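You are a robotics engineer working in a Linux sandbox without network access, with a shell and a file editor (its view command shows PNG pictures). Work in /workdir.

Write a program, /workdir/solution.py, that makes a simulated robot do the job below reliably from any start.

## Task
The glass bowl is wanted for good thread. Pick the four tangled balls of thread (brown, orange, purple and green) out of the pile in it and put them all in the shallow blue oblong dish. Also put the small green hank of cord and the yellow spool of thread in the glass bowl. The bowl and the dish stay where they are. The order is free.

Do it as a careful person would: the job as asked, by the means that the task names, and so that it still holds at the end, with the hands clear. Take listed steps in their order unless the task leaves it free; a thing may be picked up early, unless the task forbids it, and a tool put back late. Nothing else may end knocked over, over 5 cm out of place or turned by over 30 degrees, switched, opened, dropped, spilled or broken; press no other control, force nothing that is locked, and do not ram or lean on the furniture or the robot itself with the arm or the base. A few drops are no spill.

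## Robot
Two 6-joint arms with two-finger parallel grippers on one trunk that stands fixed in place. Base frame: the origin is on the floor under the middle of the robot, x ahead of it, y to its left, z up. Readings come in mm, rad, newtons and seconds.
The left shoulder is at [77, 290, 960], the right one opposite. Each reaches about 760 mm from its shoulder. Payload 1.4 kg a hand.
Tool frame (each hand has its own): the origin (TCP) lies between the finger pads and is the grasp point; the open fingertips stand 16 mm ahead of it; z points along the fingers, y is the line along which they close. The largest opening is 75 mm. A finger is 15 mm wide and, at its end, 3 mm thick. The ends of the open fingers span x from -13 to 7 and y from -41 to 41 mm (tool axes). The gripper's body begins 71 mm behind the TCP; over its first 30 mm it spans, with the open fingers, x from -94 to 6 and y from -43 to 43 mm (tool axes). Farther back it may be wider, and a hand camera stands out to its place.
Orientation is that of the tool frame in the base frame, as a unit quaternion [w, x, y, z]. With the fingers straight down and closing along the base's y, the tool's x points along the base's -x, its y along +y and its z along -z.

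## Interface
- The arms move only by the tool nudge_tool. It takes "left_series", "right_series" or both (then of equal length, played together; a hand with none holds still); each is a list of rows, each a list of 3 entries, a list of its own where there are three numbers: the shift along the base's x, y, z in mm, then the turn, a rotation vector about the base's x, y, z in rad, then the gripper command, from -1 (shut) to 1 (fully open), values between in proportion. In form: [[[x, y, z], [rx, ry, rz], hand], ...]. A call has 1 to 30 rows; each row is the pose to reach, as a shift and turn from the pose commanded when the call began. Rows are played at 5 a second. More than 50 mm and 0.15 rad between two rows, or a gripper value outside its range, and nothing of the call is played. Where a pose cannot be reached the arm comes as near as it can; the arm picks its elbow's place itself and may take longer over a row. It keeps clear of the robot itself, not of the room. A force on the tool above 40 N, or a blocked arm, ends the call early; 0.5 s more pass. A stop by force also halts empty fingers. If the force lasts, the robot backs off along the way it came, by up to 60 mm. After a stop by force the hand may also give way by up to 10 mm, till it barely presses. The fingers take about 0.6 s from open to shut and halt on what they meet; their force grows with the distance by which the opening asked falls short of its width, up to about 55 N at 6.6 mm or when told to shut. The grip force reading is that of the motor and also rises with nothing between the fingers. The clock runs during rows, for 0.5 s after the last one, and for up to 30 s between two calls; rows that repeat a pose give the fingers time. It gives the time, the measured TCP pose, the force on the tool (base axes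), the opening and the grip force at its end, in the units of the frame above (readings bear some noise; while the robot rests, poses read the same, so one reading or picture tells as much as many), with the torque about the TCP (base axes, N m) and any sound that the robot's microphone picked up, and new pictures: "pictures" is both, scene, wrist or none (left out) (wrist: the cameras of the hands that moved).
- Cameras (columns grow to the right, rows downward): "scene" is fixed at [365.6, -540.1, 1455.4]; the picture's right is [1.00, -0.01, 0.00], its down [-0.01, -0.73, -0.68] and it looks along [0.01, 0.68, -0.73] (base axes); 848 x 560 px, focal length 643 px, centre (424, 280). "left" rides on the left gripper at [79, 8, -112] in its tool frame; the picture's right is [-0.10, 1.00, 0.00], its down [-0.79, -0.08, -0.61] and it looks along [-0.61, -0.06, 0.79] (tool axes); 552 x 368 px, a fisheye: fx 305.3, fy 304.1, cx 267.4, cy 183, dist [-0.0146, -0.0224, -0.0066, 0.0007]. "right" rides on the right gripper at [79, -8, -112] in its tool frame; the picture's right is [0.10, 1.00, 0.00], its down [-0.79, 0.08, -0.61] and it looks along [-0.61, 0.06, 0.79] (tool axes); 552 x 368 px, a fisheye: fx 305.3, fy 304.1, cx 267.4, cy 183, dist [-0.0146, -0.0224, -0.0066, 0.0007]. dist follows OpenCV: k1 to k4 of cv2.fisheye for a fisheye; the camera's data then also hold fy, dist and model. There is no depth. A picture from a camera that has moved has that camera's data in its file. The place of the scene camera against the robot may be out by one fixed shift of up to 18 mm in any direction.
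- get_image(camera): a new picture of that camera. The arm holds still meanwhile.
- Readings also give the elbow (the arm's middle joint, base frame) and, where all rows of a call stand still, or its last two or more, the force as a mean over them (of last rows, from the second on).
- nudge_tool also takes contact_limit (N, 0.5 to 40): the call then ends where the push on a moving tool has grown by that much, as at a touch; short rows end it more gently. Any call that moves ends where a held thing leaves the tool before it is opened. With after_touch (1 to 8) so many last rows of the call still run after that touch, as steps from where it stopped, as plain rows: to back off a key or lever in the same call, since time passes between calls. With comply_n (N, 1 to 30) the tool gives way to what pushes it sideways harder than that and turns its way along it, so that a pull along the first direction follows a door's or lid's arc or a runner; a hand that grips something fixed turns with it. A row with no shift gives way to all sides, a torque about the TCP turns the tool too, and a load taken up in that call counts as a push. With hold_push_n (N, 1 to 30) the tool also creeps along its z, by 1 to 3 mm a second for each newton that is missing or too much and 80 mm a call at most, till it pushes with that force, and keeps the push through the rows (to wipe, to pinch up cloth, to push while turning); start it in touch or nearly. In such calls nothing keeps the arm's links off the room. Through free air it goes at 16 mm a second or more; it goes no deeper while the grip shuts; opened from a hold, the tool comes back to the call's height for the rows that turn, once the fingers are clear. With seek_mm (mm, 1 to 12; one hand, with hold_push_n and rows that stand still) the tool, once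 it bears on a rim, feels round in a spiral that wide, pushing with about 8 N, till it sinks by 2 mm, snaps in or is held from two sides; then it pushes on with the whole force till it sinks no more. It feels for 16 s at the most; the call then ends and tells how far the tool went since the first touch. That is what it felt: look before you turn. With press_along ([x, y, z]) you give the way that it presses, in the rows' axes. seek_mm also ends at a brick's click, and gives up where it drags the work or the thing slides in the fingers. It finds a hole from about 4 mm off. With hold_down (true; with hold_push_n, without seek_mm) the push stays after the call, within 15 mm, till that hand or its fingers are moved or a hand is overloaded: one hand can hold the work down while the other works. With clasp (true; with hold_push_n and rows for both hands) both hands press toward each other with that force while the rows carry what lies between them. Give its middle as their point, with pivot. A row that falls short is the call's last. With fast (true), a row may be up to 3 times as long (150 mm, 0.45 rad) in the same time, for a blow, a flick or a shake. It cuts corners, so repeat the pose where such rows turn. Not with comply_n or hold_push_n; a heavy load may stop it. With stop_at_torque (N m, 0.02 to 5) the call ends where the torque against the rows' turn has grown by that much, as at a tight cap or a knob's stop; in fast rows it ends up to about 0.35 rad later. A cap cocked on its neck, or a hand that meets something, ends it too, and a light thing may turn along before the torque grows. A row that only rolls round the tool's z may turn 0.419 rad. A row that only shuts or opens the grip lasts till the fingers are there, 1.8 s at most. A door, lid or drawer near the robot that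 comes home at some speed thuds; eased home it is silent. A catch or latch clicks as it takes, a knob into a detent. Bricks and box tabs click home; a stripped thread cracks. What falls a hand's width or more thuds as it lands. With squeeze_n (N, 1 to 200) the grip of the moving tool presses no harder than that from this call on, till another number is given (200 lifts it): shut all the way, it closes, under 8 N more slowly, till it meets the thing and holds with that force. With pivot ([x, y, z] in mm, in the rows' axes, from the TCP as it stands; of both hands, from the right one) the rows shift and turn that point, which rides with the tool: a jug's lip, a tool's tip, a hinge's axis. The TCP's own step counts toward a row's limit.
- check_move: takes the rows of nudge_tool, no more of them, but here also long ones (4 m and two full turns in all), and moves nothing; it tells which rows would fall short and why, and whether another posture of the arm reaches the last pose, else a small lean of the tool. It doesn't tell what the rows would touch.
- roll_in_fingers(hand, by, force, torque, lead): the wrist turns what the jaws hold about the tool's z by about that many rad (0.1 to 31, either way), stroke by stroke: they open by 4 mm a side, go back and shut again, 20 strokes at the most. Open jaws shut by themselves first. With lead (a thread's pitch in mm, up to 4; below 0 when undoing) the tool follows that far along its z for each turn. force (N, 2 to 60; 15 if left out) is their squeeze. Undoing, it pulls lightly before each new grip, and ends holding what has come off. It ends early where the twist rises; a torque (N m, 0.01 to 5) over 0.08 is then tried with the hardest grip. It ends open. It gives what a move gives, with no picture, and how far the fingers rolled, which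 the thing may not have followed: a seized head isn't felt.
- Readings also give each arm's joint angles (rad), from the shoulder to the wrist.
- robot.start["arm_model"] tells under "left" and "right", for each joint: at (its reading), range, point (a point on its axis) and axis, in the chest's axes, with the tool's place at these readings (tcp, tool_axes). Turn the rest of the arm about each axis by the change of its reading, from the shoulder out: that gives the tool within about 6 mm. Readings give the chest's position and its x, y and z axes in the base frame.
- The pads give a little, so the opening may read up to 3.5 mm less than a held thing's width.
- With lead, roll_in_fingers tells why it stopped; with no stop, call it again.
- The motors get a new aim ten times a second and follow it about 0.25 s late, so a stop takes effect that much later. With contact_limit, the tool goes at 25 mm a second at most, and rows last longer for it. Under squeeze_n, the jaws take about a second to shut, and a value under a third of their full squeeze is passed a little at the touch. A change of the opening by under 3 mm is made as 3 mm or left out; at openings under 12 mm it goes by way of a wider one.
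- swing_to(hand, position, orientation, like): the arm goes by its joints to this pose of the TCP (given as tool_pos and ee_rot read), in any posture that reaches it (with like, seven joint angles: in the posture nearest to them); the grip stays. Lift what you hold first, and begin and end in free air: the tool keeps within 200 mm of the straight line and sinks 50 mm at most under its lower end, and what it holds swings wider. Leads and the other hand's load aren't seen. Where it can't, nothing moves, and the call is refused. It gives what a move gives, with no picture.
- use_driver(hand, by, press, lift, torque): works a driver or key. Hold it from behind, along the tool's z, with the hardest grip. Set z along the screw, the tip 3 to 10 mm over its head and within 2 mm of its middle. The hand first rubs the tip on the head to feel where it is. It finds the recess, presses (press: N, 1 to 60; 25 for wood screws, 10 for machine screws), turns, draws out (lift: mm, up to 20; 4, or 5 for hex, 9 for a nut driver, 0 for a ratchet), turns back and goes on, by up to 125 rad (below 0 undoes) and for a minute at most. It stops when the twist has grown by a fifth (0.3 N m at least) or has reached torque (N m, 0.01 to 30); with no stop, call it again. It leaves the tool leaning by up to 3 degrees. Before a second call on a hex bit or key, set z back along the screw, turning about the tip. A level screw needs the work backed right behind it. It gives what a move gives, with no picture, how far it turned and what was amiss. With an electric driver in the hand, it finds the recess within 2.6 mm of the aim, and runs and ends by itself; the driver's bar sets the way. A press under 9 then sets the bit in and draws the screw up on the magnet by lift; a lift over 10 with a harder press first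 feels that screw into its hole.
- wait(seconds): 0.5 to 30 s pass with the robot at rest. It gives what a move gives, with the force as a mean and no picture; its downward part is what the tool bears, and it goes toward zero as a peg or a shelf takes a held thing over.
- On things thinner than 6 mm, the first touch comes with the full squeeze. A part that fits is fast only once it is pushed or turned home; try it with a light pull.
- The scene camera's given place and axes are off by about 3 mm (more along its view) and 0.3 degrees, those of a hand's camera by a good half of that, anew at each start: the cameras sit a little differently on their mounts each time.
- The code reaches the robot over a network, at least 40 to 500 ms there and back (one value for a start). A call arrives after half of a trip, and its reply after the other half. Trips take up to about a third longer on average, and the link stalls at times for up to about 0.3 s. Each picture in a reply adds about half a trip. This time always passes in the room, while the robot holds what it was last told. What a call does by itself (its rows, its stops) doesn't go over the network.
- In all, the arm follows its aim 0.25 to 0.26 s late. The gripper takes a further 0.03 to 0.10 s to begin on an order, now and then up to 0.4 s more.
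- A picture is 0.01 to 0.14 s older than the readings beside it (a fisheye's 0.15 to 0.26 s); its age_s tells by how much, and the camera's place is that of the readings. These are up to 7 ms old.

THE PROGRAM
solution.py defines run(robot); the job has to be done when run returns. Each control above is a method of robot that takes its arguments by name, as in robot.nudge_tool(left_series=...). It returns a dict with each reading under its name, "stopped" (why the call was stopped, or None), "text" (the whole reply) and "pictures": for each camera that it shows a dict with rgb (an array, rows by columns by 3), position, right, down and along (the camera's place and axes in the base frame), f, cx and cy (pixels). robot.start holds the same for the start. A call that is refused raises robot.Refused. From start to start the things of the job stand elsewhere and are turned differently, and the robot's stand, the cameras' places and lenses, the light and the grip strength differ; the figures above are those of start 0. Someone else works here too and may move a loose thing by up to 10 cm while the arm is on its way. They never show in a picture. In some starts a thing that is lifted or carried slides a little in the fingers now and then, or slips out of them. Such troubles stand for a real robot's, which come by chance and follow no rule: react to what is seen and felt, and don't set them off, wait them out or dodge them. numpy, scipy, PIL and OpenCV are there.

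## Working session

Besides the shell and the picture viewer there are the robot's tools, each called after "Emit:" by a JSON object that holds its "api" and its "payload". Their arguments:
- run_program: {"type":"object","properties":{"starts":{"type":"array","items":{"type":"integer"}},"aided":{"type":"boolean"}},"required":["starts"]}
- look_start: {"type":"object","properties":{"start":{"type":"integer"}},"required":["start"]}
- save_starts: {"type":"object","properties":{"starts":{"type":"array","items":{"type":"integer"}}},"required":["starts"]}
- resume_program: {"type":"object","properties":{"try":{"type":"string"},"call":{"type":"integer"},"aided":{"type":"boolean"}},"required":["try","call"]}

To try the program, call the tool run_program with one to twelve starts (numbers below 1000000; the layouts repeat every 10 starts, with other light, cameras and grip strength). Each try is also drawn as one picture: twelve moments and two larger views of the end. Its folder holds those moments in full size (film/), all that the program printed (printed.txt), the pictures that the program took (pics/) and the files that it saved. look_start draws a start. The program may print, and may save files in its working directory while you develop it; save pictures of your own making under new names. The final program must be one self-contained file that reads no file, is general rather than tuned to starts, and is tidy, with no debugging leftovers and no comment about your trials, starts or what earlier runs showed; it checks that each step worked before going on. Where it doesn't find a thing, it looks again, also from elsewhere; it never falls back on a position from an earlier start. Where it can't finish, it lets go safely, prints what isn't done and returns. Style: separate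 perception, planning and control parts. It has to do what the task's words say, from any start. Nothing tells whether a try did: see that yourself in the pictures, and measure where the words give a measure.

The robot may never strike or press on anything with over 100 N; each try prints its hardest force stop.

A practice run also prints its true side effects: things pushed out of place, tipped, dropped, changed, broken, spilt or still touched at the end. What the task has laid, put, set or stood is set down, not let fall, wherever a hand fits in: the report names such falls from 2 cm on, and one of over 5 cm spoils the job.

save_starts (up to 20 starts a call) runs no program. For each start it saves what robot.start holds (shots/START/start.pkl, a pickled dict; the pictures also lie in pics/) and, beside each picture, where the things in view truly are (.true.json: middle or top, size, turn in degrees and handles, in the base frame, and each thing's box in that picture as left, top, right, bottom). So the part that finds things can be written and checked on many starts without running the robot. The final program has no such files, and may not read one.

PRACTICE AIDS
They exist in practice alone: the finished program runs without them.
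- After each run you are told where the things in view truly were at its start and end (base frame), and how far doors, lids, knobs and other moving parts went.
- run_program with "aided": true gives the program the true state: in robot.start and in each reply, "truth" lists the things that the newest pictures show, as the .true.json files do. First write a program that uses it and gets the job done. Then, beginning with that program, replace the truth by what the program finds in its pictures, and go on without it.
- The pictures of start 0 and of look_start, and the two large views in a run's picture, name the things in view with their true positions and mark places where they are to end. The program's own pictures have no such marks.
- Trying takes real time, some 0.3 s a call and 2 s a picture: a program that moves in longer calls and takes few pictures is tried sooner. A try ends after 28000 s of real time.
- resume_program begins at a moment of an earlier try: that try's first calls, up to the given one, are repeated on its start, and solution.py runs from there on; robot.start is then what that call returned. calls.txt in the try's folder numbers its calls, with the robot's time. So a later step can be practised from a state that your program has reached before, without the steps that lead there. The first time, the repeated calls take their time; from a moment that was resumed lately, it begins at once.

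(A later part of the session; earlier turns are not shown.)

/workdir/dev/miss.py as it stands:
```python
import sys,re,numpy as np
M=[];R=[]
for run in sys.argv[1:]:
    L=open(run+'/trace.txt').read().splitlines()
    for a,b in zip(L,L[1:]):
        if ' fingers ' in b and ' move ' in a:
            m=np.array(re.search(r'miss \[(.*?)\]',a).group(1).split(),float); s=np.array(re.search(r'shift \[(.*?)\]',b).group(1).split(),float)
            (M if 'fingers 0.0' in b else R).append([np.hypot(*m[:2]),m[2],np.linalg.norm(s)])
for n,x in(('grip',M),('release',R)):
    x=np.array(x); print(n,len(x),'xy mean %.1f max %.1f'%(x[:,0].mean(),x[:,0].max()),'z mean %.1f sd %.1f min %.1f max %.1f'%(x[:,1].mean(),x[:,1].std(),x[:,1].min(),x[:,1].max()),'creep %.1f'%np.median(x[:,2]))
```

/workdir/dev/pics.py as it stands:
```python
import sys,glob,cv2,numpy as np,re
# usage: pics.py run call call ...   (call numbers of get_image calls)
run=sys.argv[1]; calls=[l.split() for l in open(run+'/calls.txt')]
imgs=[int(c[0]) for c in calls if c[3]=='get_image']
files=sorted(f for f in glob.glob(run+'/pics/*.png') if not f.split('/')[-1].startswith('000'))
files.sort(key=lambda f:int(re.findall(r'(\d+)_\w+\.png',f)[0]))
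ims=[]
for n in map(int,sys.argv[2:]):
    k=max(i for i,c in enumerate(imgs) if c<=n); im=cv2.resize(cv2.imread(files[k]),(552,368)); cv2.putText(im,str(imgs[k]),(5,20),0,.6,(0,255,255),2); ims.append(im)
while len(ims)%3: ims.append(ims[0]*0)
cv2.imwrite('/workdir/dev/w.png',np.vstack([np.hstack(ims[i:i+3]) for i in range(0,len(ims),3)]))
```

Emit:
{"api": "run_program", "payload": {"starts": [42,44,46,47,48,43], "aided": true}}

```text
start 42: the program ran to its end; ended at 386 s after 156 calls; force stops 0; side effects: none; picture: runs/012_start42/film.png
truly, at the start (base frame, mm): thread tangle middle [521.0, 54.0, 798.0], turned -93.0 degrees; washing tablet dish middle [470.0, -139.0, 750.0], turned -90.0 degrees; thread tangle middle [520.0, 26.0, 767.0], turned -90.0 degrees; thread tangle middle [541.0, 62.0, 767.0], turned -90.0 degrees; thread tangle middle [499.0, 62.0, 767.0], turned -90.0 degrees; cord hank middle [524.0, 171.0, 753.0], turned 132.0 degrees; glass bowl middle [520.0, 50.0, 768.0], turned -90.0 degrees; thread spool middle [445.0, 173.0, 770.0], turned 174.0 degrees; mouse middle [497.0, -272.0, 759.0], turned -76.0 degrees; desk mat middle [562.0, -78.0, 741.0], turned -89.0 degrees; order slip middle [563.0, 368.0, 740.0], its own corners [[474.0, 466.0, 740.0], [438.0, 323.0, 740.0], [652.0, 269.0, 740.0], [687.0, 413.0, 740.0]], 100% lying open; laptop cord middle [651.0, 186.0, 747.0]; stapler arm middle [543.0, 434.0, 764.0], turned to -0.0 degrees (shut 0.0, open 7.0)
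truly, at the end (base frame, mm): thread tangle middle [470.0, -160.0, 762.0], turned 13.0 degrees; washing tablet dish middle [474.0, -139.0, 750.0], turned -88.0 degrees; thread tangle middle [460.0, -104.0, 764.0], turned -52.0 degrees; thread tangle middle [495.0, -100.0, 764.0], turned -128.0 degrees; thread tangle middle [467.0, -202.0, 764.0], turned -100.0 degrees; cord hank middle [506.0, 29.0, 763.0], turned 133.0 degrees; glass bowl middle [520.0, 50.0, 768.0], turned -90.0 degrees; thread spool middle [515.0, 68.0, 777.0], turned -173.0 degrees; printer output tray middle [405.0, -471.0, 761.0], slid to 75.0 (shut 0.0, open 85.0); newspaper middle [370.0, -610.0, 896.0], its own corners [[562.0, -486.0, 896.0], [182.0, -479.0, 896.0], [178.0, -734.0, 897.0], [558.0, -741.0, 897.0]], 100% lying open; scanner lid middle [374.0, -624.0, 890.0], turned to -0.0 degrees (shut 0.0, open 70.0); mouse middle [497.0, -272.0, 759.0], turned -76.0 degrees; sheet of paper middle [405.0, -620.0, 897.0], its own corners [[565.0, -534.0, 897.0], [270.0, -498.0, 897.0], [245.0, -706.0, 896.0], [539.0, -742.0, 896.0]], 100% lying open; stapler arm middle [543.0, 434.0, 764.0], turned to -0.0 degrees (shut 0.0, open 7.0); order slip middle [563.0, 368.0, 740.0], its own corners [[474.0, 466.0, 740.0], [438.0, 323.0, 740.0], [652.0, 269.0, 740.0], [687.0, 413.0, 740.0]], 100% lying open; ink tank printer middle [405.0, -670.0, 874.0], turned 180.0 degrees
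truly, parts that move: stapler arm turns from 0 (shut) to 7 (open) degrees: -0 at the start, -0 to -0 on the way, -0 at the end; printer output tray slides from 0 (shut) to 85 (open) mm: 75 at the start, 75 to 75 on the way, 75 at the end; scanner lid turns from 0 (shut) to 70 (open) degrees: -0 at the start, -0 to -0 on the way, -0 at the end; laptop lid turns from 0 (shut) to 105 (open) degrees: -0 at the start, -0 to -0 on the way, -0 at the end; printer power key slides from 0 (shut) to 3 (open) mm: -0 at the start, -0 to -0 on the way, -0 at the end; printer copy key slides from 0 (shut) to 3 (open) mm: -0 at the start, -0 to -0 on the way, -0 at the end; extension board switch turns from -7 (shut) to 7 (open) degrees: 7 at the start, 7 to 7 on the way, 7 at the end
Setback: the brown ball is not where it was set down
Done: the four balls are in the dish; the hank and the spool are in the bowl.

start 44: the program ran to its end; ended at 412 s after 186 calls; force stops 0; side effects: none; picture: runs/012_start44/film.png
truly, at the start (base frame, mm): thread tangle middle [521.0, 54.0, 798.0], turned -93.0 degrees; washing tablet dish middle [470.0, -139.0, 750.0], turned -90.0 degrees; thread tangle middle [520.0, 26.0, 767.0], turned -90.0 degrees; thread tangle middle [541.0, 62.0, 767.0], turned -90.0 degrees; thread tangle middle [499.0, 62.0, 767.0], turned -90.0 degrees; cord hank middle [647.0, 123.0, 761.0], turned 11.0 degrees; glass bowl middle [520.0, 50.0, 768.0], turned -90.0 degrees; thread spool middle [432.0, 186.0, 770.0], turned -100.0 degrees; mouse middle [497.0, -272.0, 759.0], turned -76.0 degrees; desk mat middle [562.0, -78.0, 741.0], turned -89.0 degrees; order slip middle [563.0, 368.0, 740.0], its own corners [[474.0,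 466.0, 740.0], [438.0, 323.0, 740.0], [652.0, 269.0, 740.0], [687.0, 413.0, 740.0]], 100% lying open; stapler arm middle [543.0, 434.0, 764.0], turned to -0.0 degrees (shut 0.0, open 7.0)
truly, at the end (base frame, mm): thread tangle middle [456.0, -176.0, 765.0], turned -102.0 degrees; washing tablet dish middle [470.0, -139.0, 750.0], turned -90.0 degrees; thread tangle middle [499.0, -102.0, 764.0], turned -39.0 degrees; thread tangle middle [441.0, -106.0, 764.0], turned -111.0 degrees; thread tangle middle [500.0, -200.0, 765.0], turned -80.0 degrees; cord hank middle [512.0, 34.0, 763.0], turned -41.0 degrees; glass bowl middle [520.0, 50.0, 768.0], turned -90.0 degrees; thread spool middle [527.0, 64.0, 777.0], turned 47.0 degrees; printer output tray middle [405.0, -471.0, 761.0], slid to 75.0 (shut 0.0, open 85.0); newspaper middle [370.0, -610.0, 896.0], its own corners [[562.0, -486.0, 896.0], [182.0, -479.0, 896.0], [178.0, -734.0, 897.0], [558.0, -741.0, 897.0]], 100% lying open; scanner lid middle [374.0, -624.0, 890.0], turned to -0.0 degrees (shut 0.0, open 70.0); mouse middle [497.0, -272.0, 759.0], turned -76.0 degrees; sheet of paper middle [405.0, -620.0, 897.0], its own corners [[565.0, -534.0, 897.0], [270.0, -498.0, 897.0], [245.0, -706.0, 896.0], [539.0, -742.0, 896.0]], 100% lying open; stapler arm middle [543.0, 434.0, 764.0], turned to -0.0 degrees (shut 0.0, open 7.0); order slip middle [563.0, 368.0, 740.0], its own corners [[474.0, 466.0, 740.0], [438.0, 323.0, 740.0], [652.0, 269.0, 740.0], [687.0, 413.0, 740.0]], 100% lying open; ink tank printer middle [405.0, -670.0, 874.0], turned 180.0 degrees
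truly, parts that move: stapler arm turns from 0 (shut) to 7 (open) degrees: -0 at the start, -0 to -0 on the way, -0 at the end; printer output tray slides from 0 (shut) to 85 (open) mm: 75 at the start, 75 to 75 on the way, 75 at the end; scanner lid turns from 0 (shut) to 70 (open) degrees: -0 at the start, -0 to -0 on the way, -0 at the end; laptop lid turns from 0 (shut) to 105 (open) degrees: -0 at the start, -0 to -0 on the way, -0 at the end; printer power key slides from 0 (shut) to 3 (open) mm: -0 at the start, -0 to -0 on the way, -0 at the end; printer copy key slides from 0 (shut) to 3 (open) mm: -0 at the start, -0 to -0 on the way, -0 at the end; print head slides from 0 (shut) to 180 (open) mm: 0 at the start, 0 to 0 on the way, 0 at the end
Setback: the green ball is not where it was set down
Done: the four balls are in the dish; the hank and the spool are in the bowl.

start 46: the program ran to its end; ended at 363 s after 164 calls; force stops 0; side effects: none; picture: runs/012_start46/film.png
truly, at the start (base frame, mm): thread tangle middle [521.0, 4.0, 798.0], turned -93.0 degrees; washing tablet dish middle [470.0, -189.0, 750.0], turned -90.0 degrees; thread tangle middle [520.0, -24.0, 767.0], turned -90.0 degrees; thread tangle middle [541.0, 12.0, 767.0], turned -90.0 degrees; thread tangle middle [499.0, 12.0, 767.0], turned -90.0 degrees; cord hank middle [571.0, 164.0, 756.0], turned -17.0 degrees; glass bowl middle [520.0, 0.0, 768.0], turned -90.0 degrees; thread spool middle [424.0, 128.0, 770.0], turned 89.0 degrees; desk mat middle [562.0, -128.0, 741.0], turned -89.0 degrees; mouse middle [497.0, -322.0, 759.0], turned -76.0 degrees; order slip middle [563.0, 318.0, 740.0], its own corners [[474.0, 416.0, 740.0], [438.0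, 273.0, 740.0], [652.0, 219.0, 740.0], [687.0, 363.0, 740.0]], 100% lying open; stapler arm middle [543.0, 384.0, 764.0], turned to -0.0 degrees (shut 0.0, open 7.0); laptop cord middle [651.0, 136.0, 747.0]; stapler middle [555.0, 376.0, 750.0], turned -125.0 degrees
truly, at the end (base frame, mm): thread tangle middle [456.0, -223.0, 764.0], turned 121.0 degrees; washing tablet dish middle [470.0, -189.0, 750.0], turned -90.0 degrees; thread tangle middle [488.0, -241.0, 764.0], turned 168.0 degrees; thread tangle middle [485.0, -163.0, 764.0], turned -127.0 degrees; thread tangle middle [454.0, -151.0, 764.0], turned 133.0 degrees; cord hank middle [538.0, 6.0, 763.0], turned -37.0 degrees; glass bowl middle [520.0, 0.0, 768.0], turned -90.0 degrees; thread spool middle [503.0, -7.0, 777.0], turned -121.0 degrees; printer output tray middle [405.0, -521.0, 761.0], slid to 75.0 (shut 0.0, open 85.0); mouse middle [497.0, -322.0, 759.0], turned -76.0 degrees; newspaper middle [370.0, -660.0, 896.0], its own corners [[562.0, -536.0, 896.0], [182.0, -529.0, 896.0], [178.0, -784.0, 897.0], [558.0, -791.0, 897.0]], 100% lying open; scanner lid middle [374.0, -674.0, 890.0], turned to -0.0 degrees (shut 0.0, open 70.0); stapler arm middle [543.0, 384.0, 764.0], turned to -0.0 degrees (shut 0.0, open 7.0); sheet of paper middle [405.0, -670.0, 897.0], its own corners [[565.0, -584.0, 897.0], [270.0, -548.0, 897.0], [245.0, -756.0, 896.0], [539.0, -792.0, 896.0]], 100% lying open; order slip middle [563.0, 318.0, 740.0], its own corners [[474.0, 416.0, 740.0], [438.0, 273.0, 740.0], [652.0, 219.0, 740.0], [687.0, 363.0, 740.0]], 100% lying open; stapler middle [555.0, 376.0, 750.0], turned -125.0 degrees
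truly, parts that move: stapler arm turns from 0 (shut) to 7 (open) degrees: -0 at the start, -0 to -0 on the way, -0 at the end; printer output tray slides from 0 (shut) to 85 (open) mm: 75 at the start, 75 to 75 on the way, 75 at the end; scanner lid turns from 0 (shut) to 70 (open) degrees: -0 at the start, -0 to -0 on the way, -0 at the end; laptop lid turns from 0 (shut) to 105 (open) degrees: -0 at the start, -0 to -0 on the way, -0 at the end; printer power key slides from 0 (shut) to 3 (open) mm: -0 at the start, -0 to -0 on the way, -0 at the end; printer copy key slides from 0 (shut) to 3 (open) mm: -0 at the start, -0 to -0 on the way, -0 at the end; extension board switch turns from -7 (shut) to 7 (open) degrees: 7 at the start, 7 to 7 on the way, 7 at the end; printer cleaning key slides from 0 (shut) to 3 (open) mm: -0 at the start, -0 to -0 on the way, -0 at the end
Done: the four balls are in the dish; the hank and the spool are in the bowl.

start 47: the program ran to its end; ended at 429 s after 191 calls; force stops 0; side effects: none; picture: runs/012_start47/film.png
truly, at the start (base frame, mm): thread tangle middle [571.0, 104.0, 798.0], turned -93.0 degrees; washing tablet dish middle [520.0, -89.0, 750.0], turned -90.0 degrees; thread tangle middle [570.0, 76.0, 767.0], turned -90.0 degrees; thread tangle middle [591.0, 112.0, 767.0], turned -90.0 degrees; thread tangle middle [549.0, 112.0, 767.0], turned -90.0 degrees; cord hank middle [661.0, 169.0, 753.0], turned -155.0 degrees; glass bowl middle [570.0, 100.0, 768.0], turned -90.0 degrees; thread spool middle [485.0, 230.0, 770.0], turned -28.0 degrees; mouse middle [547.0, -222.0, 759.0], turned -76.0 degrees; desk mat middle [612.0, -28.0, 741.0], turned -89.0 degrees
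truly, at the end (base frame, mm): thread tangle middle [542.0, -58.0, 764.0], turned -104.0 degrees; washing tablet dish middle [521.0, -91.0, 750.0], turned -90.0 degrees; thread tangle middle [524.0, -124.0, 763.0], turned -101.0 degrees; thread tangle middle [513.0, -167.0, 764.0], turned 168.0 degrees; thread tangle middle [502.0, -50.0, 764.0], turned -67.0 degrees; cord hank middle [577.0, 114.0, 760.0], turned -180.0 degrees; glass bowl middle [570.0, 100.0, 768.0], turned -90.0 degrees; thread spool middle [558.0, 79.0, 777.0], turned -88.0 degrees; newspaper middle [420.0, -560.0, 896.0], its own corners [[612.0, -436.0, 896.0], [232.0, -429.0, 896.0], [228.0, -684.0, 897.0], [608.0, -691.0, 897.0]], 100% lying open; printer output tray middle [455.0, -421.0, 761.0], slid to 75.0 (shut 0.0, open 85.0); scanner lid middle [424.0, -574.0, 890.0], turned to -0.0 degrees (shut 0.0, open 70.0); sheet of paper middle [455.0, -570.0, 897.0], its own corners [[615.0, -484.0, 897.0], [320.0, -448.0, 897.0], [295.0, -656.0, 896.0], [589.0, -692.0, 896.0]], 100% lying open; mouse middle [547.0, -223.0, 759.0], turned -77.0 degrees; ink tank printer middle [455.0, -620.0, 874.0], turned 180.0 degrees
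truly, parts that move: scanner lid turns from 0 (shut) to 70 (open) degrees: -0 at the start, -0 to -0 on the way, -0 at the end; printer output tray slides from 0 (shut) to 85 (open) mm: 75 at the start, 75 to 75 on the way, 75 at the end; stapler arm turns from 0 (shut) to 7 (open) degrees: -0 at the start, -0 to -0 on the way, -0 at the end; laptop lid turns from 0 (shut) to 105 (open) degrees: -0 at the start, -0 to -0 on the way, -0 at the end; printer power key slides from 0 (shut) to 3 (open) mm: -0 at the start, -0 to -0 on the way, -0 at the end; printer copy key slides from 0 (shut) to 3 (open) mm: -0 at the start, -0 to -0 on the way, -0 at the end; print head slides from 0 (shut) to 180 (open) mm: 0 at the start, 0 to 0 on the way, 0 at the end
Setback: the orange ball is not where it was set down
Done: the four balls are in the dish; the hank and the spool are in the bowl.

start 48: the program ran to its end; ended at 333 s after 137 calls; force stops 0; side effects: none; picture: runs/012_start48/film.png
truly, at the start (base frame, mm): thread tangle middle [521.0, 54.0, 798.0], turned -93.0 degrees; washing tablet dish middle [470.0, -139.0, 750.0], turned -90.0 degrees; thread tangle middle [520.0, 26.0, 767.0], turned -90.0 degrees; thread tangle middle [541.0, 62.0, 767.0], turned -90.0 degrees; thread tangle middle [499.0, 62.0, 767.0], turned -90.0 degrees; cord hank middle [559.0, 233.0, 755.0], turned 136.0 degrees; glass bowl middle [520.0, 50.0, 768.0], turned -90.0 degrees; thread spool middle [440.0, 161.0, 770.0], turned 120.0 degrees; mouse middle [497.0, -272.0, 759.0], turned -76.0 degrees; desk mat middle [562.0, -78.0, 741.0], turned -89.0 degrees; order slip middle [563.0, 368.0, 740.0], its own corners [[474.0, 466.0, 740.0],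 [438.0, 323.0, 740.0], [652.0, 269.0, 740.0], [687.0, 413.0, 740.0]], 100% lying open; printer output tray middle [405.0, -471.0, 761.0], slid to 75.0 (shut 0.0, open 85.0); stapler arm middle [543.0, 434.0, 764.0], turned to -0.0 degrees (shut 0.0, open 7.0); laptop cord middle [651.0, 186.0, 747.0]; stapler middle [555.0, 426.0, 750.0], turned -125.0 degrees
truly, at the end (base frame, mm): thread tangle middle [440.0, -182.0, 764.0], turned -117.0 degrees; washing tablet dish middle [470.0, -139.0, 750.0], turned -90.0 degrees; thread tangle middle [499.0, -183.0, 764.0], turned -27.0 degrees; thread tangle middle [498.0, -101.0, 764.0], turned -132.0 degrees; thread tangle middle [457.0, -100.0, 764.0], turned -52.0 degrees; cord hank middle [501.0, 43.0, 760.0], turned 81.0 degrees; glass bowl middle [520.0, 50.0, 768.0], turned -90.0 degrees; thread spool middle [539.0, 55.0, 777.0], turned -79.0 degrees; printer output tray middle [405.0, -471.0, 761.0], slid to 75.0 (shut 0.0, open 85.0); newspaper middle [370.0, -610.0, 896.0], its own corners [[562.0, -486.0, 896.0], [182.0, -479.0, 896.0], [178.0, -734.0, 897.0], [558.0, -741.0, 897.0]], 100% lying open; scanner lid middle [374.0, -624.0, 890.0], turned to -0.0 degrees (shut 0.0, open 70.0); mouse middle [497.0, -272.0, 759.0], turned -76.0 degrees; sheet of paper middle [405.0, -620.0, 897.0], its own corners [[565.0, -534.0, 897.0], [270.0, -498.0, 897.0], [245.0, -706.0, 896.0], [539.0, -742.0, 896.0]], 100% lying open; stapler arm middle [543.0, 434.0, 764.0], turned to -0.0 degrees (shut 0.0, open 7.0); order slip middle [563.0, 368.0, 740.0], its own corners [[474.0, 466.0, 740.0], [438.0, 323.0, 740.0], [652.0, 269.0, 740.0], [687.0, 413.0, 740.0]], 100% lying open; ink tank printer middle [405.0, -670.0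, 874.0], turned 180.0 degrees
truly, parts that move: printer output tray slides from 0 (shut) to 85 (open) mm: 75 at the start, 75 to 75 on the way, 75 at the end; stapler arm turns from 0 (shut) to 7 (open) degrees: -0 at the start, -0 to -0 on the way, -0 at the end; scanner lid turns from 0 (shut) to 70 (open) degrees: -0 at the start, -0 to -0 on the way, -0 at the end; laptop lid turns from 0 (shut) to 105 (open) degrees: -0 at the start, -0 to -0 on the way, -0 at the end; printer power key slides from 0 (shut) to 3 (open) mm: -0 at the start, -0 to -0 on the way, -0 at the end; printer copy key slides from 0 (shut) to 3 (open) mm: -0 at the start, -0 to -0 on the way, -0 at the end
Done: the four balls are in the dish; the hank and the spool are in the bowl.

start 43: the program ran to its end; ended at 475 s after 205 calls; force stops 0; side effects: none; picture: runs/012_start43/film.png
truly, at the start (base frame, mm): thread tangle middle [571.0, 4.0, 798.0], turned -93.0 degrees; washing tablet dish middle [520.0, -189.0, 750.0], turned -90.0 degrees; thread tangle middle [570.0, -24.0, 767.0], turned -90.0 degrees; thread tangle middle [591.0, 12.0, 767.0], turned -90.0 degrees; thread tangle middle [549.0, 12.0, 767.0], turned -90.0 degrees; cord hank middle [583.0, 135.0, 753.0], turned -103.0 degrees; glass bowl middle [570.0, 0.0, 768.0], turned -90.0 degrees; thread spool middle [498.0, 137.0, 770.0], turned -24.0 degrees; desk mat middle [612.0, -128.0, 741.0], turned -89.0 degrees; mouse middle [547.0, -322.0, 759.0], turned -76.0 degrees; order slip middle [613.0, 318.0, 740.0], its own corners [[524.0, 416.0, 740.0], [488.0, 272.0, 740.0], [702.0, 219.0, 740.0], [737.0, 363.0, 740.0]], 100% lying open; stapler arm middle [593.0, 384.0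, 764.0], turned to -0.0 degrees (shut 0.0, open 7.0)
truly, at the end (base frame, mm): thread tangle middle [509.0, -229.0, 765.0], turned -106.0 degrees; washing tablet dish middle [520.0, -190.0, 750.0], turned -90.0 degrees; thread tangle middle [541.0, -140.0, 764.0], turned -151.0 degrees; thread tangle middle [536.0, -205.0, 764.0], turned -98.0 degrees; thread tangle middle [504.0, -156.0, 764.0], turned -32.0 degrees; cord hank middle [588.0, 7.0, 760.0], turned -51.0 degrees; glass bowl middle [570.0, 0.0, 768.0], turned -90.0 degrees; thread spool middle [549.0, -10.0, 777.0], turned -24.0 degrees; printer output tray middle [455.0, -521.0, 761.0], slid to 75.0 (shut 0.0, open 85.0); mouse middle [547.0, -322.0, 759.0], turned -76.0 degrees; newspaper middle [420.0, -660.0, 896.0], its own corners [[612.0, -536.0, 896.0], [232.0, -529.0, 896.0], [228.0, -784.0, 897.0], [608.0, -791.0, 897.0]], 100% lying open; scanner lid middle [424.0, -674.0, 890.0], turned to -0.0 degrees (shut 0.0, open 70.0); sheet of paper middle [455.0, -670.0, 897.0], its own corners [[615.0, -584.0, 897.0], [320.0, -548.0, 897.0], [295.0, -756.0, 896.0], [589.0, -792.0, 896.0]], 100% lying open; stapler arm middle [593.0, 384.0, 764.0], turned to -0.0 degrees (shut 0.0, open 7.0)
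truly, parts that move: stapler arm turns from 0 (shut) to 7 (open) degrees: -0 at the start, -0 to -0 on the way, -0 at the end; printer output tray slides from 0 (shut) to 85 (open) mm: 75 at the start, 75 to 75 on the way, 75 at the end; scanner lid turns from 0 (shut) to 70 (open) degrees: -0 at the start, -0 to -0 on the way, -0 at the end; laptop lid turns from 0 (shut) to 105 (open) degrees: -0 at the start, -0 to -0 on the way, -0 at the end; printer power key slides from 0 (shut) to 3 (open) mm: -0 at the start, -0 to -0 on the way, -0 at the end; printer copy key slides from 0 (shut) to 3 (open) mm: -0 at the start, -0 to -0 on the way, -0 at the end; printer cleaning key slides from 0 (shut) to 3 (open) mm: -0 at the start, -0 to -0 on the way, -0 at the end; extension board switch turns from -7 (shut) to 7 (open) degrees: 7 at the start, 7 to 7 on the way, 7 at the end
Setback: the left hand did not get to its place
Done: the four balls are in the dish; the hank and the spool are in the bowl.
```

```bash
cd /workdir && for s in 42 43 44 47; do echo == $s; grep -n -E "DRAG|SETBACK|GRIP|SOUND|STOPPED|fingers 0.0" runs/012_start$s/trace.txt | cut -c1-170; done
```

```text
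== 42
15:  52.6 #18 GRIP brown ball right cost 5.5 op 65 at [516.5  51.2 796.5] tilt 38 slope 0 roll -5 lee 62 in tool [-3. -0.  1.]
20:  63.9 #22   fingers 0.0 -> 25.2 force 5.9 shift [-0.   0.2 -0.8]
34:  83.0 #32 SETBACK the brown ball is not where it was set down
58: 138.2 #50 GRIP purple ball left cost 9.1 op 47 at [540.   60.2 768.3] tilt 30 slope 0 roll 45 lee 47 in tool [-3.  0.  4.]
64: 149.9 #55   fingers 0.0 -> 29.1 force 4.7 shift [0.4 0.3 0. ]
83: 181.1 #69 GRIP orange ball left cost 6.8 op 47 at [514.3  32.2 770. ] tilt 23 slope 0 roll -29 lee 43 in tool [-3. -0.  4.]
88: 190.6 #73   fingers 0.0 -> 30.2 force 12.8 shift [-0.2  1.2 -2.2]
105: 219.1 #85 GRIP green ball left cost 5.4 op 55 at [495.4  63.  769.7] tilt 15 slope 0 roll -2 lee 50 in tool [-3.  0.  4.]
112: 231.8 #91   fingers 0.0 -> 27.3 force 7.3 shift [1.  1.6 0.4]
131: 261.4 #105 GRIP hank left cost 18.9 op 50 at [524.  175.4 758.6] tilt 23 slope 0 roll -35 lee 88 in tool [-3. -3. 10.]
138: 275.4 #111   fingers 0.0 -> 24.4 force 10.9 shift [1.8 0.2 0.3]
154: 303.7 #124 GRIP spool left cost 1.4 op 55 at [440.2 164.7 778.3] tilt 15 slope 0 roll 77 lee 106 in tool [-5.6 -0.  10.7]
161: 317.5 #130   fingers 0.0 -> 26.5 force 15.6 shift [ 1.3 -0.3 -0.4]
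== 43
15:  48.5 #18 GRIP brown ball right cost 6.2 op 65 at [563.4   0.8 801.1] tilt 38 slope 0 roll -4 lee 65 in tool [-3. -0.  4.]
20:  58.0 #22   fingers 0.0 -> 27.7 force 0.3 shift [ 0.4  1.4 -0.9]
37:  82.4 #34 GRIP green ball right cost 14.6 op 47 at [541.3   9.6 781.1] tilt 12 slope 12 roll -101 lee 26 in tool [-3.  0. 10.]
42:  91.9 #38   fingers 0.0 -> 24.8 force 7.0 shift [-1.   1.7 -1.7]
58: 114.8 #50 GRIP orange ball right cost 7.7 op 47 at [557.8 -28.9 773.3] tilt 23 slope -6 roll 28 lee 31 in tool [-3. -0.  4.]
64: 124.1 #55   fingers 0.0 -> 30.2 force 11.2 shift [-0.7 -0.1 -0.1]
80: 144.7 #67 GRIP purple ball right cost 8.4 op 47 at [587.4  10.5 772. ] tilt 38 slope 0 roll -3 lee 42 in tool [-3.  0.  7.]
85: 153.1 #71   fingers 0.0 -> 28.4 force 8.2 shift [ 0.6  0.7 -0.7]
104: 181.2 #85 GRIP hank left cost 28.4 op 60 at [583.9 135.9 759.7] tilt 30 slope 0 roll -44 lee 41 in tool [ 2.8 -0.9  6.7]
105: 181.2 #85 DRAG ('hank left cost 24.1 op 45 at [583.  131.5 762.5] tilt 6 slope -6 roll 112 lee 16', array([-14.8,  -6.1,   0. ]))
112: 201.7 #91 SETBACK the left hand did not get to its place
153: 294.5 #126 GRIP hank left cost 26.6 op 55 at [584.6 142.1 759.6] tilt 30 slope 0 roll -56 lee 30 in tool [-3. -3. 10.]
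154: 294.5 #126 DRAG ('hank left cost 27.4 op 65 at [579.3 138.1 760.5] tilt 23 slope 0 roll -25 lee 34', array([-14.8,  -6.1,   0. ]))
160: 309.4 #131   fingers 0.0 -> 50.4 force 10.4 shift [ 4.2 -1.   0.6]
186: 364.6 #153 GRIP hank left cost 27.1 op 55 at [576.4 142.2 760.3] tilt 30 slope 0 roll -56 lee 37 in tool [-3.  0. 10.]
192: 375.8 #158   fingers 0.0 -> 24.8 force 10.4 shift [ 1.4 -0.4  0.3]
209: 401.8 #172 GRIP spool left cost 4.0 op 55 at [494.8 136.3 778.7] tilt 38 slope 0 roll 17 lee 168 in tool [3.1 0.  8.9]
216: 413.9 #178   fingers 0.0 -> 26.6 force 16.1 shift [ 1.4 -0.3  0.6]
== 44
16:  46.9 #18 GRIP brown ball right cost 4.7 op 65 at [519.3  56.7 795.7] tilt 38 slope 0 roll -7 lee 70 in tool [-3. -0.  1.]
22:  57.3 #23   fingers 0.0 -> 26.0 force 12.3 shift [-0.2  0.8 -0.8]
39:  80.4 #35 GRIP purple ball right cost 9.1 op 55 at [539.2  65.1 771.8] tilt 31 slope 6 roll -8 lee 26 in tool [-3. -3.  7.]
44:  89.3 #39   fingers 0.0 -> 28.8 force 12.8 shift [ 0.1 -0.5 -0.2]
61: 116.4 #53 GRIP orange ball left cost 7.2 op 47 at [514.2  37.1 771.1] tilt 23 slope 0 roll -31 lee 36 in tool [-3. -0.  4.]
67: 125.1 #58   fingers 0.0 -> 30.0 force 7.1 shift [ 1.3 -1.5  0.4]
86: 153.6 #73 GRIP green ball left cost 5.9 op 55 at [494.3  67.5 772. ] tilt 15 slope 0 roll -4 lee 43 in tool [-3.  0.  4.]
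91: 162.4 #77   fingers 0.0 -> 25.1 force 5.4 shift [-2.   0.8 -1.2]
113: 185.0 #91 SETBACK the green ball is not where it was set down
136: 234.1 #109 GRIP hank left cost 27.8 op 37 at [641.4 129.7 764.5] tilt 38 slope -6 roll 15 lee 27 in tool [-3. -3.  7.]
137: 234.1 #109 DRAG ('hank left cost 22.0 op 45 at [641.1 135.8 766.3] tilt 38 slope -6 roll 6 lee 28', array([-8.8, 21.2,  0. ]))
143: 246.5 #114   fingers 0.0 -> 19.2 force 10.7 shift [ 0.1 -2.1 -0. ]
168: 299.9 #135 GRIP hank left cost 17.4 op 45 at [631.1 148.4 760.4] tilt 38 slope 0 roll 3 lee 39 in tool [-3.  3.  7.]
174: 310.9 #140   fingers 0.0 -> 19.3 force 10.7 shift [ 1.7 -0.7  1.1]
192: 338.1 #155 GRIP spool left cost 1.7 op 55 at [432.2 185.9 779.1] tilt 15 slope 0 roll 73 lee 98 in tool [-5.6 -0.  10.7]
197: 347.0 #159   fingers 0.0 -> 26.9 force 8.8 shift [-1.2  0.2 -1.1]
== 47
15:  51.4 #19 GRIP brown ball left cost 7.5 op 65 at [567.6 102.7 798.5] tilt 23 slope -6 roll -9 lee 35 in tool [-3.  0.  4.]
20:  61.2 #23   fingers 0.0 -> 25.0 force 6.9 shift [-1.6 -4.9  2. ]
39:  89.6 #37 GRIP green ball left cost 8.7 op 55 at [543.2 107.4 776.5] tilt 23 slope -6 roll -19 lee 57 in tool [-3.  3.  7.]
44:  98.9 #41   fingers 0.0 -> 25.6 force 4.2 shift [ 0.1 -0.4  0.8]
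63: 127.6 #56 GRIP orange ball left cost 8.2 op 55 at [567.8  69.4 772.2] tilt 14 slope -12 roll 81 lee 29 in tool [-3. -0.  4.]
69: 138.3 #61   fingers 0.0 -> 28.3 force 8.8 shift [ 1.6 -1.  -0.3]
86: 161.6 #74 SETBACK the orange ball is not where it was set down
108: 211.1 #92 GRIP purple ball left cost 7.2 op 47 at [590.9 102.3 768.6] tilt 30 slope 0 roll 39 lee 35 in tool [-3.  0.  4.]
114: 221.3 #97   fingers 0.0 -> 24.8 force 9.5 shift [-0.3 -0.9 -0.2]
134: 250.9 #112 GRIP hank left cost 56.8 op 52 at [656.5 169.8 760. ] tilt 38 slope 0 roll -26 lee 29 in tool [-3.  0. 10.]
135: 250.9 #112 DRAG ('hank left cost 26.9 op 60 at [657.4 171.7 758.9] tilt 45 slope -6 roll -33 lee 24', array([ 0., 23.,  0.]))
142: 266.1 #118   fingers 0.0 -> 48.1 force 10.2 shift [-0.  -0.4 -0.1]
169: 322.2 #140 GRIP hank left cost 20.0 op 37 at [650.7 186.1 761.6] tilt 31 slope -6 roll 20 lee 25 in tool [-3. -0. 10.]
175: 332.5 #145   fingers 0.0 -> 25.6 force 9.7 shift [ 0.2  0.4 -1.9]
193: 357.7 #160 GRIP spool left cost 1.9 op 55 at [483.1 225.3 776.2] tilt 23 slope 0 roll -1 lee 158 in tool [ 0.8 -0.  10.2]
198: 366.9 #164   fingers 0.0 -> 27.4 force 11.0 shift [-1.2  0.  -1.7]
```

```bash
cd /workdir && python dev/miss.py runs/012_start4* 2>&1 | tail -20
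```

```text
grip 40 xy mean 1.6 max 5.2 z mean -1.3 sd 2.2 min -6.4 max 3.0 creep 1.6
release 40 xy mean 1.9 max 11.1 z mean -0.0 sd 2.3 min -4.9 max 7.6 creep 1.3
```

```bash
cd /workdir && sed -n 100,114p runs/012_start43/trace.txt | cut -c1-190; echo; sed -n 150,164p runs/012_start43/trace.txt | cut -c1-190; echo; sed -n 20,50p runs/012_start42/trace.txt | grep -v register | cut -c1-170
```

```text
 171.7 #82   register True [-1.   3.1  0.2] [ 0.1 -0.1  0.2]
 171.7 #82   follow purple ball True [ 1.  -0.9  0. ] 0.93/0.95 err[ 3.8  3.3 -0.8]
 181.2 #85   register True [-1.5  2.1  0.9] [ 0.1  0.9 -0.2]
 181.2 #85   follow hank True [-0.1  0.2  0. ] 0.87/0.82 err[ 4.7 -1.3 -3.2]
 181.2 #85 GRIP hank left cost 28.4 op 60 at [583.9 135.9 759.7] tilt 30 slope 0 roll -44 lee 41 in tool [ 2.8 -0.9  6.7]
 181.2 #85 DRAG ('hank left cost 24.1 op 45 at [583.  131.5 762.5] tilt 6 slope -6 roll 112 lee 16', array([-14.8,  -6.1,   0. ]))
 196.5 #87   move left z43 miss [-0.1 -1.6 -2.5] turn 0.2 F [0.3 0.4 0.7] op 45.0
 196.5 #88   register True [ 0.9 -1.7  2.7] [ 0.2 -0.5  0. ]
 196.5 #88   follow hank True [-1.1  1.4  0. ] 0.90/0.83 err[ 3.5  0.2 -3.2]
 198.3 #89   move left z38 miss [ 2.4 -1.8  4.2] turn 0.4 F [ 5.9 -2.6  2.4] op 45.0
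 199.7 #90   move left z37 miss [ 2.3 -1.5  4.1] turn 0.9 F [ 6.3 -2.9  3.1] op 45.0
 201.7 #91   move left z18 miss [ 2.1 -2.8 20.3] turn 1.4 F [ 0.8 -0.1 10.2] op 45.0
 201.7 #91 SETBACK the left hand did not get to its place
 204.1 #92   move left z120 miss [ -9.6   4.8 -38.3] turn 3.2 F [-4.5  2.  -0.3] op 45.0
 206.0 #93   move left z120 miss [-0.5  0.8 -4.2] turn 0.2 F [-2.1  1.   0.1] op 45.0

 278.3 #123     spool (array([497.8, 136.2, 768.9]), array([0., 0., 1.]), '0.65', 'err[ 3.9 -1.6 -3.9]')
 294.5 #126   register True [-0.   0.2 -0.2] [-0.1  0.1 -0. ]
 294.5 #126   follow hank True [-0.1  0.6  0. ] 0.86/0.82 err[ 5.5 -2.  -3.4]
 294.5 #126 GRIP hank left cost 26.6 op 55 at [584.6 142.1 759.6] tilt 30 slope 0 roll -56 lee 30 in tool [-3. -3. 10.]
 294.5 #126 DRAG ('hank left cost 27.4 op 65 at [579.3 138.1 760.5] tilt 23 slope 0 roll -25 lee 34', array([-14.8,  -6.1,   0. ]))
 303.5 #127   move left z41 miss [ 0.2 -1.2 -2.8] turn 0.5 F [1.9 1.  0.9] op 65.2
 303.5 #128   register True [-1.9  0.5  0.7] [-0.3  0.1 -0.2]
 303.5 #128   follow hank True [ 0.6 -1.2  0. ] 0.81/0.79 err[ 6.1 -3.1 -3.4]
 305.8 #129   move left z16 miss [-0.5 -0.6  3. ] turn 0.2 F [-6.6  2.7  3.6] op 65.2
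 307.2 #130   move left z16 miss [-0.3 -0.2  2.9] turn 0.5 F [-2.1  2.   4.6] op 65.2
 309.4 #131   fingers 0.0 -> 50.4 force 10.4 shift [ 4.2 -1.   0.6]
 311.2 #132   move left z22 miss [10.6  3.3 -1.8] turn 2.2 F [ 6.8 -1.3 -0.1] op 50.4
 312.8 #133   fingers 65.0 -> 65.2 force 0.1 shift [1.9 2.2 0.1]
 315.4 #134   move left z120 miss [-12.8  -0.5 -11.3] turn 3.1 F [-1.1  0.7 -1.9] op 65.2
 316.8 #135   move left z120 miss [-0.5 -0.5  2.8] turn 0.2 F [-1.1  1.6 -1.9] op 65.2

  63.9 #22   fingers 0.0 -> 25.2 force 5.9 shift [-0.   0.2 -0.8]
  63.9 #22 release brown ball right cost 4.4 op 50 at [ 444.2 -181.6  763.6] tilt 0 slope 0 roll -14 lee 85
  66.3 #23   move right z87 miss [-1.1 -1.2 -5.2] turn 0.4 F [-0.7 -1.  -2.5] op 23.9
  70.6 #26   hold brown ball [-5.9 -0.  -0.6] -> (array([-5.8,  0. ,  0.8]), 'turn', array([-0., -0., -0.]), '0.74/0.58')
  70.6 #26   follow dish True [1.5 2.6 0. ] err[ 3.6 -0.3 -8. ]
  70.6 #26 release brown ball right cost 3.3 op 50 at [ 445.8 -179.1  764.9] tilt 0 slope 0 roll -14 lee 83
  74.8 #27   move right z40 miss [0.8 1.7 3.2] turn 0.2 F [ 0.1 -0.6  0.7] op 23.9
  76.8 #28   move right z24 miss [0.2 0.7 2.2] turn 0.2 F [-2.1  0.2  3.1] op 23.9
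  78.7 #29   fingers 49.670932003761024 -> 49.9 force 0.1 shift [-0.1  0.5  0.5]
  81.1 #30   move right z90 miss [-2.  -1.  -5.7] turn 0.5 F [ 0.   0.  -2.1] op 49.9
  83.0 #32   follow brown ball False [0. 0. 0.] -0.72/0.97 err[-11.9 -17.8   5.7]
  83.0 #32   hold brown ball [-5.8  0.   0.8] -> None
  83.0 #32 SETBACK the brown ball is not where it was set down
 101.2 #39   move left z130 miss [ 1.  -0.9 10.6] turn 0.6 F [-1.3  2.2  1.1] op 74.9
 119.3 #47   follow laptop True [0.9 0.3 0. ] err[ 5.6  0.9 -8. ]
 119.3 #47   follow dish True [-1.3 -0.9  0. ] err[ 2.2 -1.2 -8. ]
 119.3 #47 survey: desk 740.7 marks 279 views 7 cpu 6.2 off [-2.2 -0.6 -1.3]
 119.3 #47     bowl (array([517.9,  49.5, 740.7]), '', '', 'err[  0.1   0.2 -26. ]')
 119.3 #47     dish (array([ 470. , -140.8,  740.7]), '', '0.84', 'err[ 2.2 -1.2 -8. ]')
 119.3 #47     laptop (array([728.3, -74.7, 740.7]), '', '0.86', 'err[ 5.6  0.9 -8. ]')
 119.3 #47     brown ball (array([ 465.4, -161.3,  758.7]), '', '0.24', 'err[ 1.7 -0.6 -2. ]')
 119.3 #47     orange ball (array([516. ,  27. , 767.4]), '', '0.84', 'err[1.2 1.6 1.8]')
 119.3 #47     purple ball (array([542.2,  63.2, 766.3]), '', '0.82', 'err[3.4 1.8 0.7]')
```

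```bash
cd /workdir && python dev/pics.py runs/012_start43 85 88 126 128 153 155
```

```text
(no output)
```

View /workdir/dev/w.png

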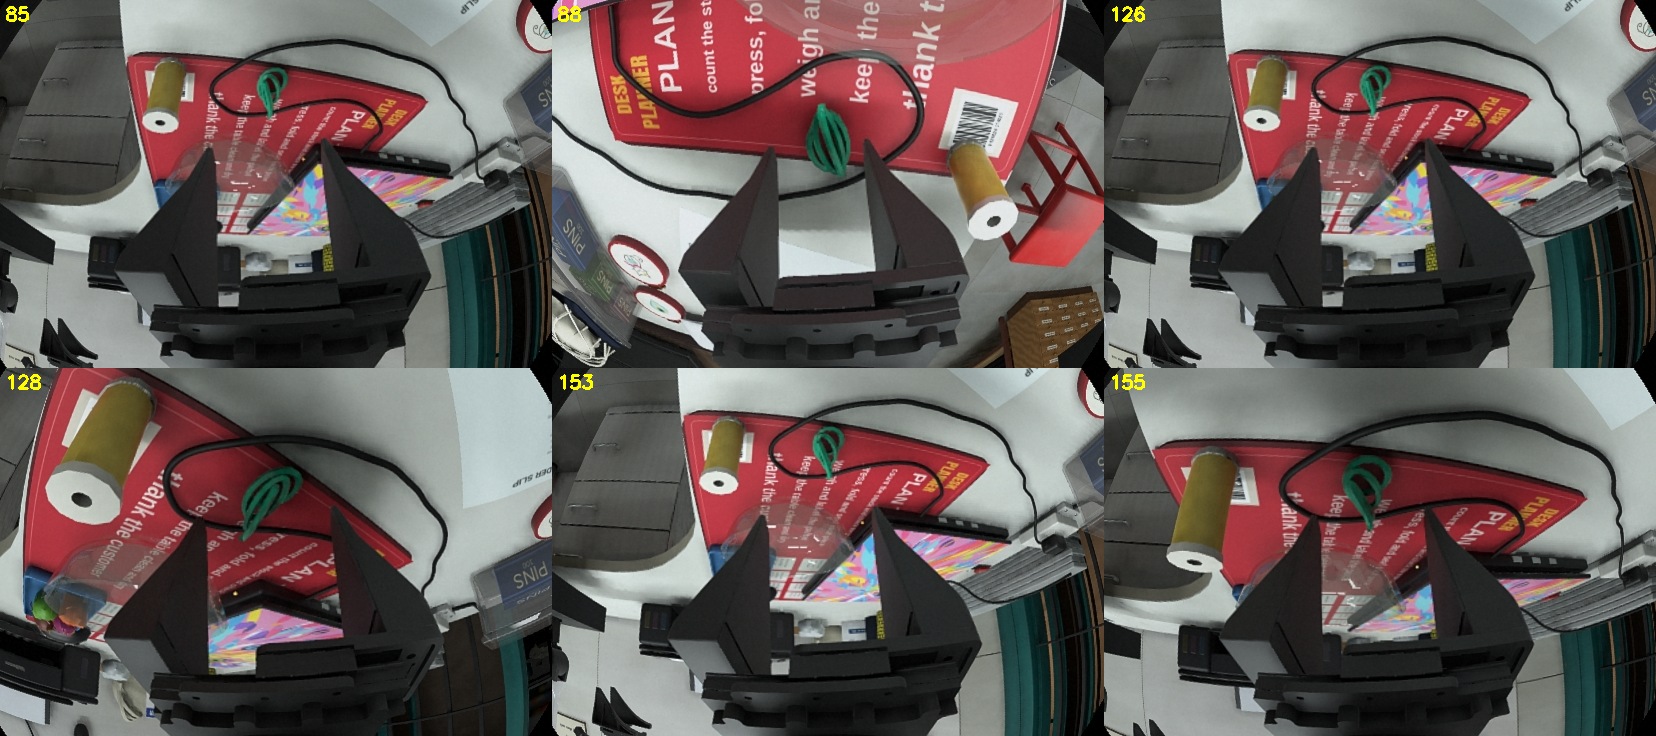

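```bash
cd /workdir && python - <<'E'
import json,numpy as np
np.set_printoptions(precision=1,suppress=True,linewidth=200)
L=[json.loads(l) for l in open('runs/012_start43/joints.txt')]
for i,(side,kind,b,l,path,a,l2) in enumerate(L):
    if side=='left' and path and abs(np.degrees(path[-1][5])-112)<8:
        print(i,kind,len(path),'goal',np.degrees(path[-1]),'miss',np.degrees(np.array(a)-path[-1]))
E
sed -n 60,187p src/a_head.py
```

```text
58 move 14 goal [-14.7  22.8 -31.3  13.7   3.2 111.8] miss [-0.2 -0.6  0.6 -0.2  0.1  0.1]
59 move 4 goal [-14.5  22.5 -32.5  14.8   2.9 111.5] miss [-0.2 -0.3  1.5 -1.   0.2  0.4]
60 move 4 goal [-14.5  22.5 -32.6  14.9   2.9 111.5] miss [-0.   0.6 -0.4  0.6 -0.3 -0.1]
61 move 7 goal [-14.5  20.9 -34.1  17.9   2.9 111.5] miss [ 0.1  2.   0.5 -1.5 -1.  -0.3]
62 move 9 goal [-14.4  24.7 -18.4  -0.5   2.  111.3] miss [-0.  -0.5 -7.2  4.6  0.9 -0. ]
63 move 6 goal [-14.5  23.  -14.4  -5.7   2.9 111.3] miss [ 0.   0.3 -1.6  1.1  0.1 -0. ]
    return np.arange(-count, count + 1) * float(step)


@dataclass(eq=False)
class Pose:
    """Place and axes (as columns) of a frame, or of a stack of frames."""
    place: np.ndarray
    axes: np.ndarray

    def __getitem__(self, index):
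        return Pose(self.place[index], self.axes[index])

    def to_base(self, points):
        return points @ np.swapaxes(self.axes, -1, -2) + (self.place if self.place.ndim == 1 else self.place[:, None])

    def to_own(self, points):
        return (points - self.place) @ self.axes

    def carry(self, own):
        """The pose in the base frame of something that has this pose in this frame."""
        return Pose(self.place + self.axes @ own.place, self.axes @ own.axes)

    def relate(self, other):
        """The pose of something in this frame."""
        return Pose(self.to_own(other.place), self.axes.T @ other.axes)

    def shifted(self, shift):
        return Pose(self.place + shift, self.axes)

    def at_height(self, height):
        return Pose(np.append(self.place[:2], height), self.axes)

    def corrected(self, error, about=None):
        """The pose after a small error (shift, rotation vector), which turns about its own place or about another."""
        rotation = turn(error[3:])
        about = self.place if about is None else about
        return Pose(about + error[:3] + (self.place - about) @ rotation.T, rotation @ self.axes)


# ----------------------------------------------------------------------------------------------------------------------
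# The robot's build
# ----------------------------------------------------------------------------------------------------------------------

WIDEST_OPENING = 75.0
FINGERTIP = 16.0
# Cuts through a finger, in tool axes: z, least x, greatest x, thickness.
FINGER_CUTS = np.array([[16, -11, 6, 3], [0, -22, 8, 5], [-20, -38, 10, 10], [-35, -53, 11, 17],
                        [-45, -75, 12, 22], [-53, -94, 12, 26], [-75, -94, 12, 26]], float)
BODY_CORNERS = grid([-94, 8], [-43, 43], [-101, -69])
CAMERA_IN_TOOL = np.array([79.0, 0.0, -112.0])


def finger_points(opening, heights=FINGER_CUTS[:, 0], across=2):
    """Points on both fingers in tool axes, indexed by finger and point."""
    least, greatest, thickness = (np.interp(-heights, -FINGER_CUTS[:, 0], FINGER_CUTS[:, k]) for k in (1, 2, 3))
    cut, share, outer = grid(np.arange(len(heights)), np.linspace(0, 1, across), [0, 1]).T
    cut = cut.astype(int)
    one = np.stack([least[cut] + share * (greatest - least)[cut], opening / 2 + outer * thickness[cut], heights[cut]], -1)
    return np.stack([one, one * [1, -1, 1]])


class Kinematics:
    """Closed-form kinematics of one arm, with its measures taken from the robot's own model.

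    The six angles are: the arm's heading, the upper arm's rise, the elbow's bend, the wrist's pitch, its side swing
    and its roll. Each differs from the joint's reading only by its sign and zero.
    """
    POINTING_DOWN = np.diag([-1.0, 1.0, -1.0])

    def __init__(self, start, side):
        model = start["arm_model"][side]
        joints = [0, 1, 3, 4, 5, 6]
        chest = np.array(start["chest position"])
        points, axes = np.array(model["point"])[joints] + chest, np.array(model["axis"])[joints]
        tool = Pose(np.array(model["tcp"]) + chest, Rotation.from_matrix(np.transpose(model["tool_axes"])).as_matrix())
        self.base = points[0, :2]
        self.shoulder = np.array([length(points[1, :2] - self.base), points[1, 2]])
        self.upper_arm, self.forearm = length(points[2] - points[1]), length(points[3] - points[2])
        wrist = points[5] + axes[5] * np.dot(points[4] - points[5], axes[5])
        self.wrist_link = length(wrist - points[3])
        self.wrist_in_tool = tool.to_own(wrist)

        now, _ = self.solve(tool)
        moved = self.pose(now + 0.01 * np.eye(6))
        signs = np.sign(np.sum(turn_vector(moved.axes @ tool.axes.T) * axes, -1))
        travel = np.array(model["range"])[joints] - np.array(model["at"])[joints, None]
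        self.limits = np.sort(now[:, None] + signs[:, None] * travel, axis=1)

    def solve(self, tool):
        """The angles for tool poses, and by how much the arm is short of full stretch there."""
        wrist = tool.place + tool.axes @ self.wrist_in_tool
        out = wrist[..., :2] - self.base
        heading = np.arctan2(out[..., 1], out[..., 0])
        in_plane = turn_about("z", -heading) @ tool.axes
        pitch = np.arctan2(in_plane[..., 0, 2], -in_plane[..., 2, 2])
        swing = np.arcsin(np.clip(in_plane[..., 1, 2], -1, 1))
        rolled = turn_about("x", -swing) @ turn_about("y", pitch) @ in_plane @ self.POINTING_DOWN
        roll = np.arctan2(rolled[..., 1, 0], rolled[..., 0, 0])
        ahead = length(out) - self.shoulder[0] - self.wrist_link * np.sin(pitch)
        above = wrist[..., 2] - self.shoulder[1] + self.wrist_link * np.cos(pitch)
        span, a, b = np.hypot(ahead, above), self.upper_arm, self.forearm
        rise = np.arctan2(above, ahead) + np.arccos(np.clip((a * a + span * span - b * b) / (2 * a * span), -1, 1))
        bend = np.arccos(np.clip((a * a + b * b - span * span) / (2 * a * b), -1, 1)) - np.pi
        return np.stack([heading, rise, bend, pitch - rise - bend, swing, roll], -1), a + b - span

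    def pose(self, angles):
        heading, rise, bend, wrist_pitch, swing, roll = np.moveaxis(angles, -1, 0)
        pitch = rise + bend + wrist_pitch
        ahead = (self.shoulder[0] + self.upper_arm * np.cos(rise) + self.forearm * np.cos(rise + bend)
                 + self.wrist_link * np.sin(pitch))
        height = (self.shoulder[1] + self.upper_arm * np.sin(rise) + self.forearm * np.sin(rise + bend)
                  - self.wrist_link * np.cos(pitch))
        wrist = np.stack([self.base[0] + ahead * np.cos(heading), self.base[1] + ahead * np.sin(heading), height], -1)
        axes = self.tool_axes(heading, pitch, swing, roll)
        return Pose(wrist - axes @ self.wrist_in_tool, axes)

    def tool_axes(self, heading, pitch, swing, roll):
        return (turn_about("z", heading) @ turn_about("y", -pitch) @ turn_about("x", swing) @ turn_about("z", roll)
                @ self.POINTING_DOWN)

    def heading_to(self, place):
        return np.arctan2(place[1] - self.base[1], place[0] - self.base[0])

    def leeway(self, tool):
        """How far tool poses lie inside the arm's range, in mm of stretch or the like for a joint's limit."""
        angles, slack = self.solve(tool)
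        from_limits = np.minimum(angles - self.limits[:, 0], self.limits[:, 1] - angles).min(-1)
        return np.minimum(slack, 150 * from_limits)
```

```bash
cd /workdir && sed -n 88,94p runs/012_start43/calls.txt && cat > solution.py <<'E'
def run(robot):
    print(robot.start["left_tool_pos"], robot.start["left_force"], robot.start["left_wrist_torque"])
    robot.get_image(camera="left")
    robot.get_image(camera="scene")
E
```

```text
88 196.7 s get_image
89 198.3 s nudge_tool
90 199.7 s nudge_tool
91 201.7 s nudge_tool
92 204.1 s nudge_tool
93 206.0 s nudge_tool
94 211.2 s nudge_tool
```

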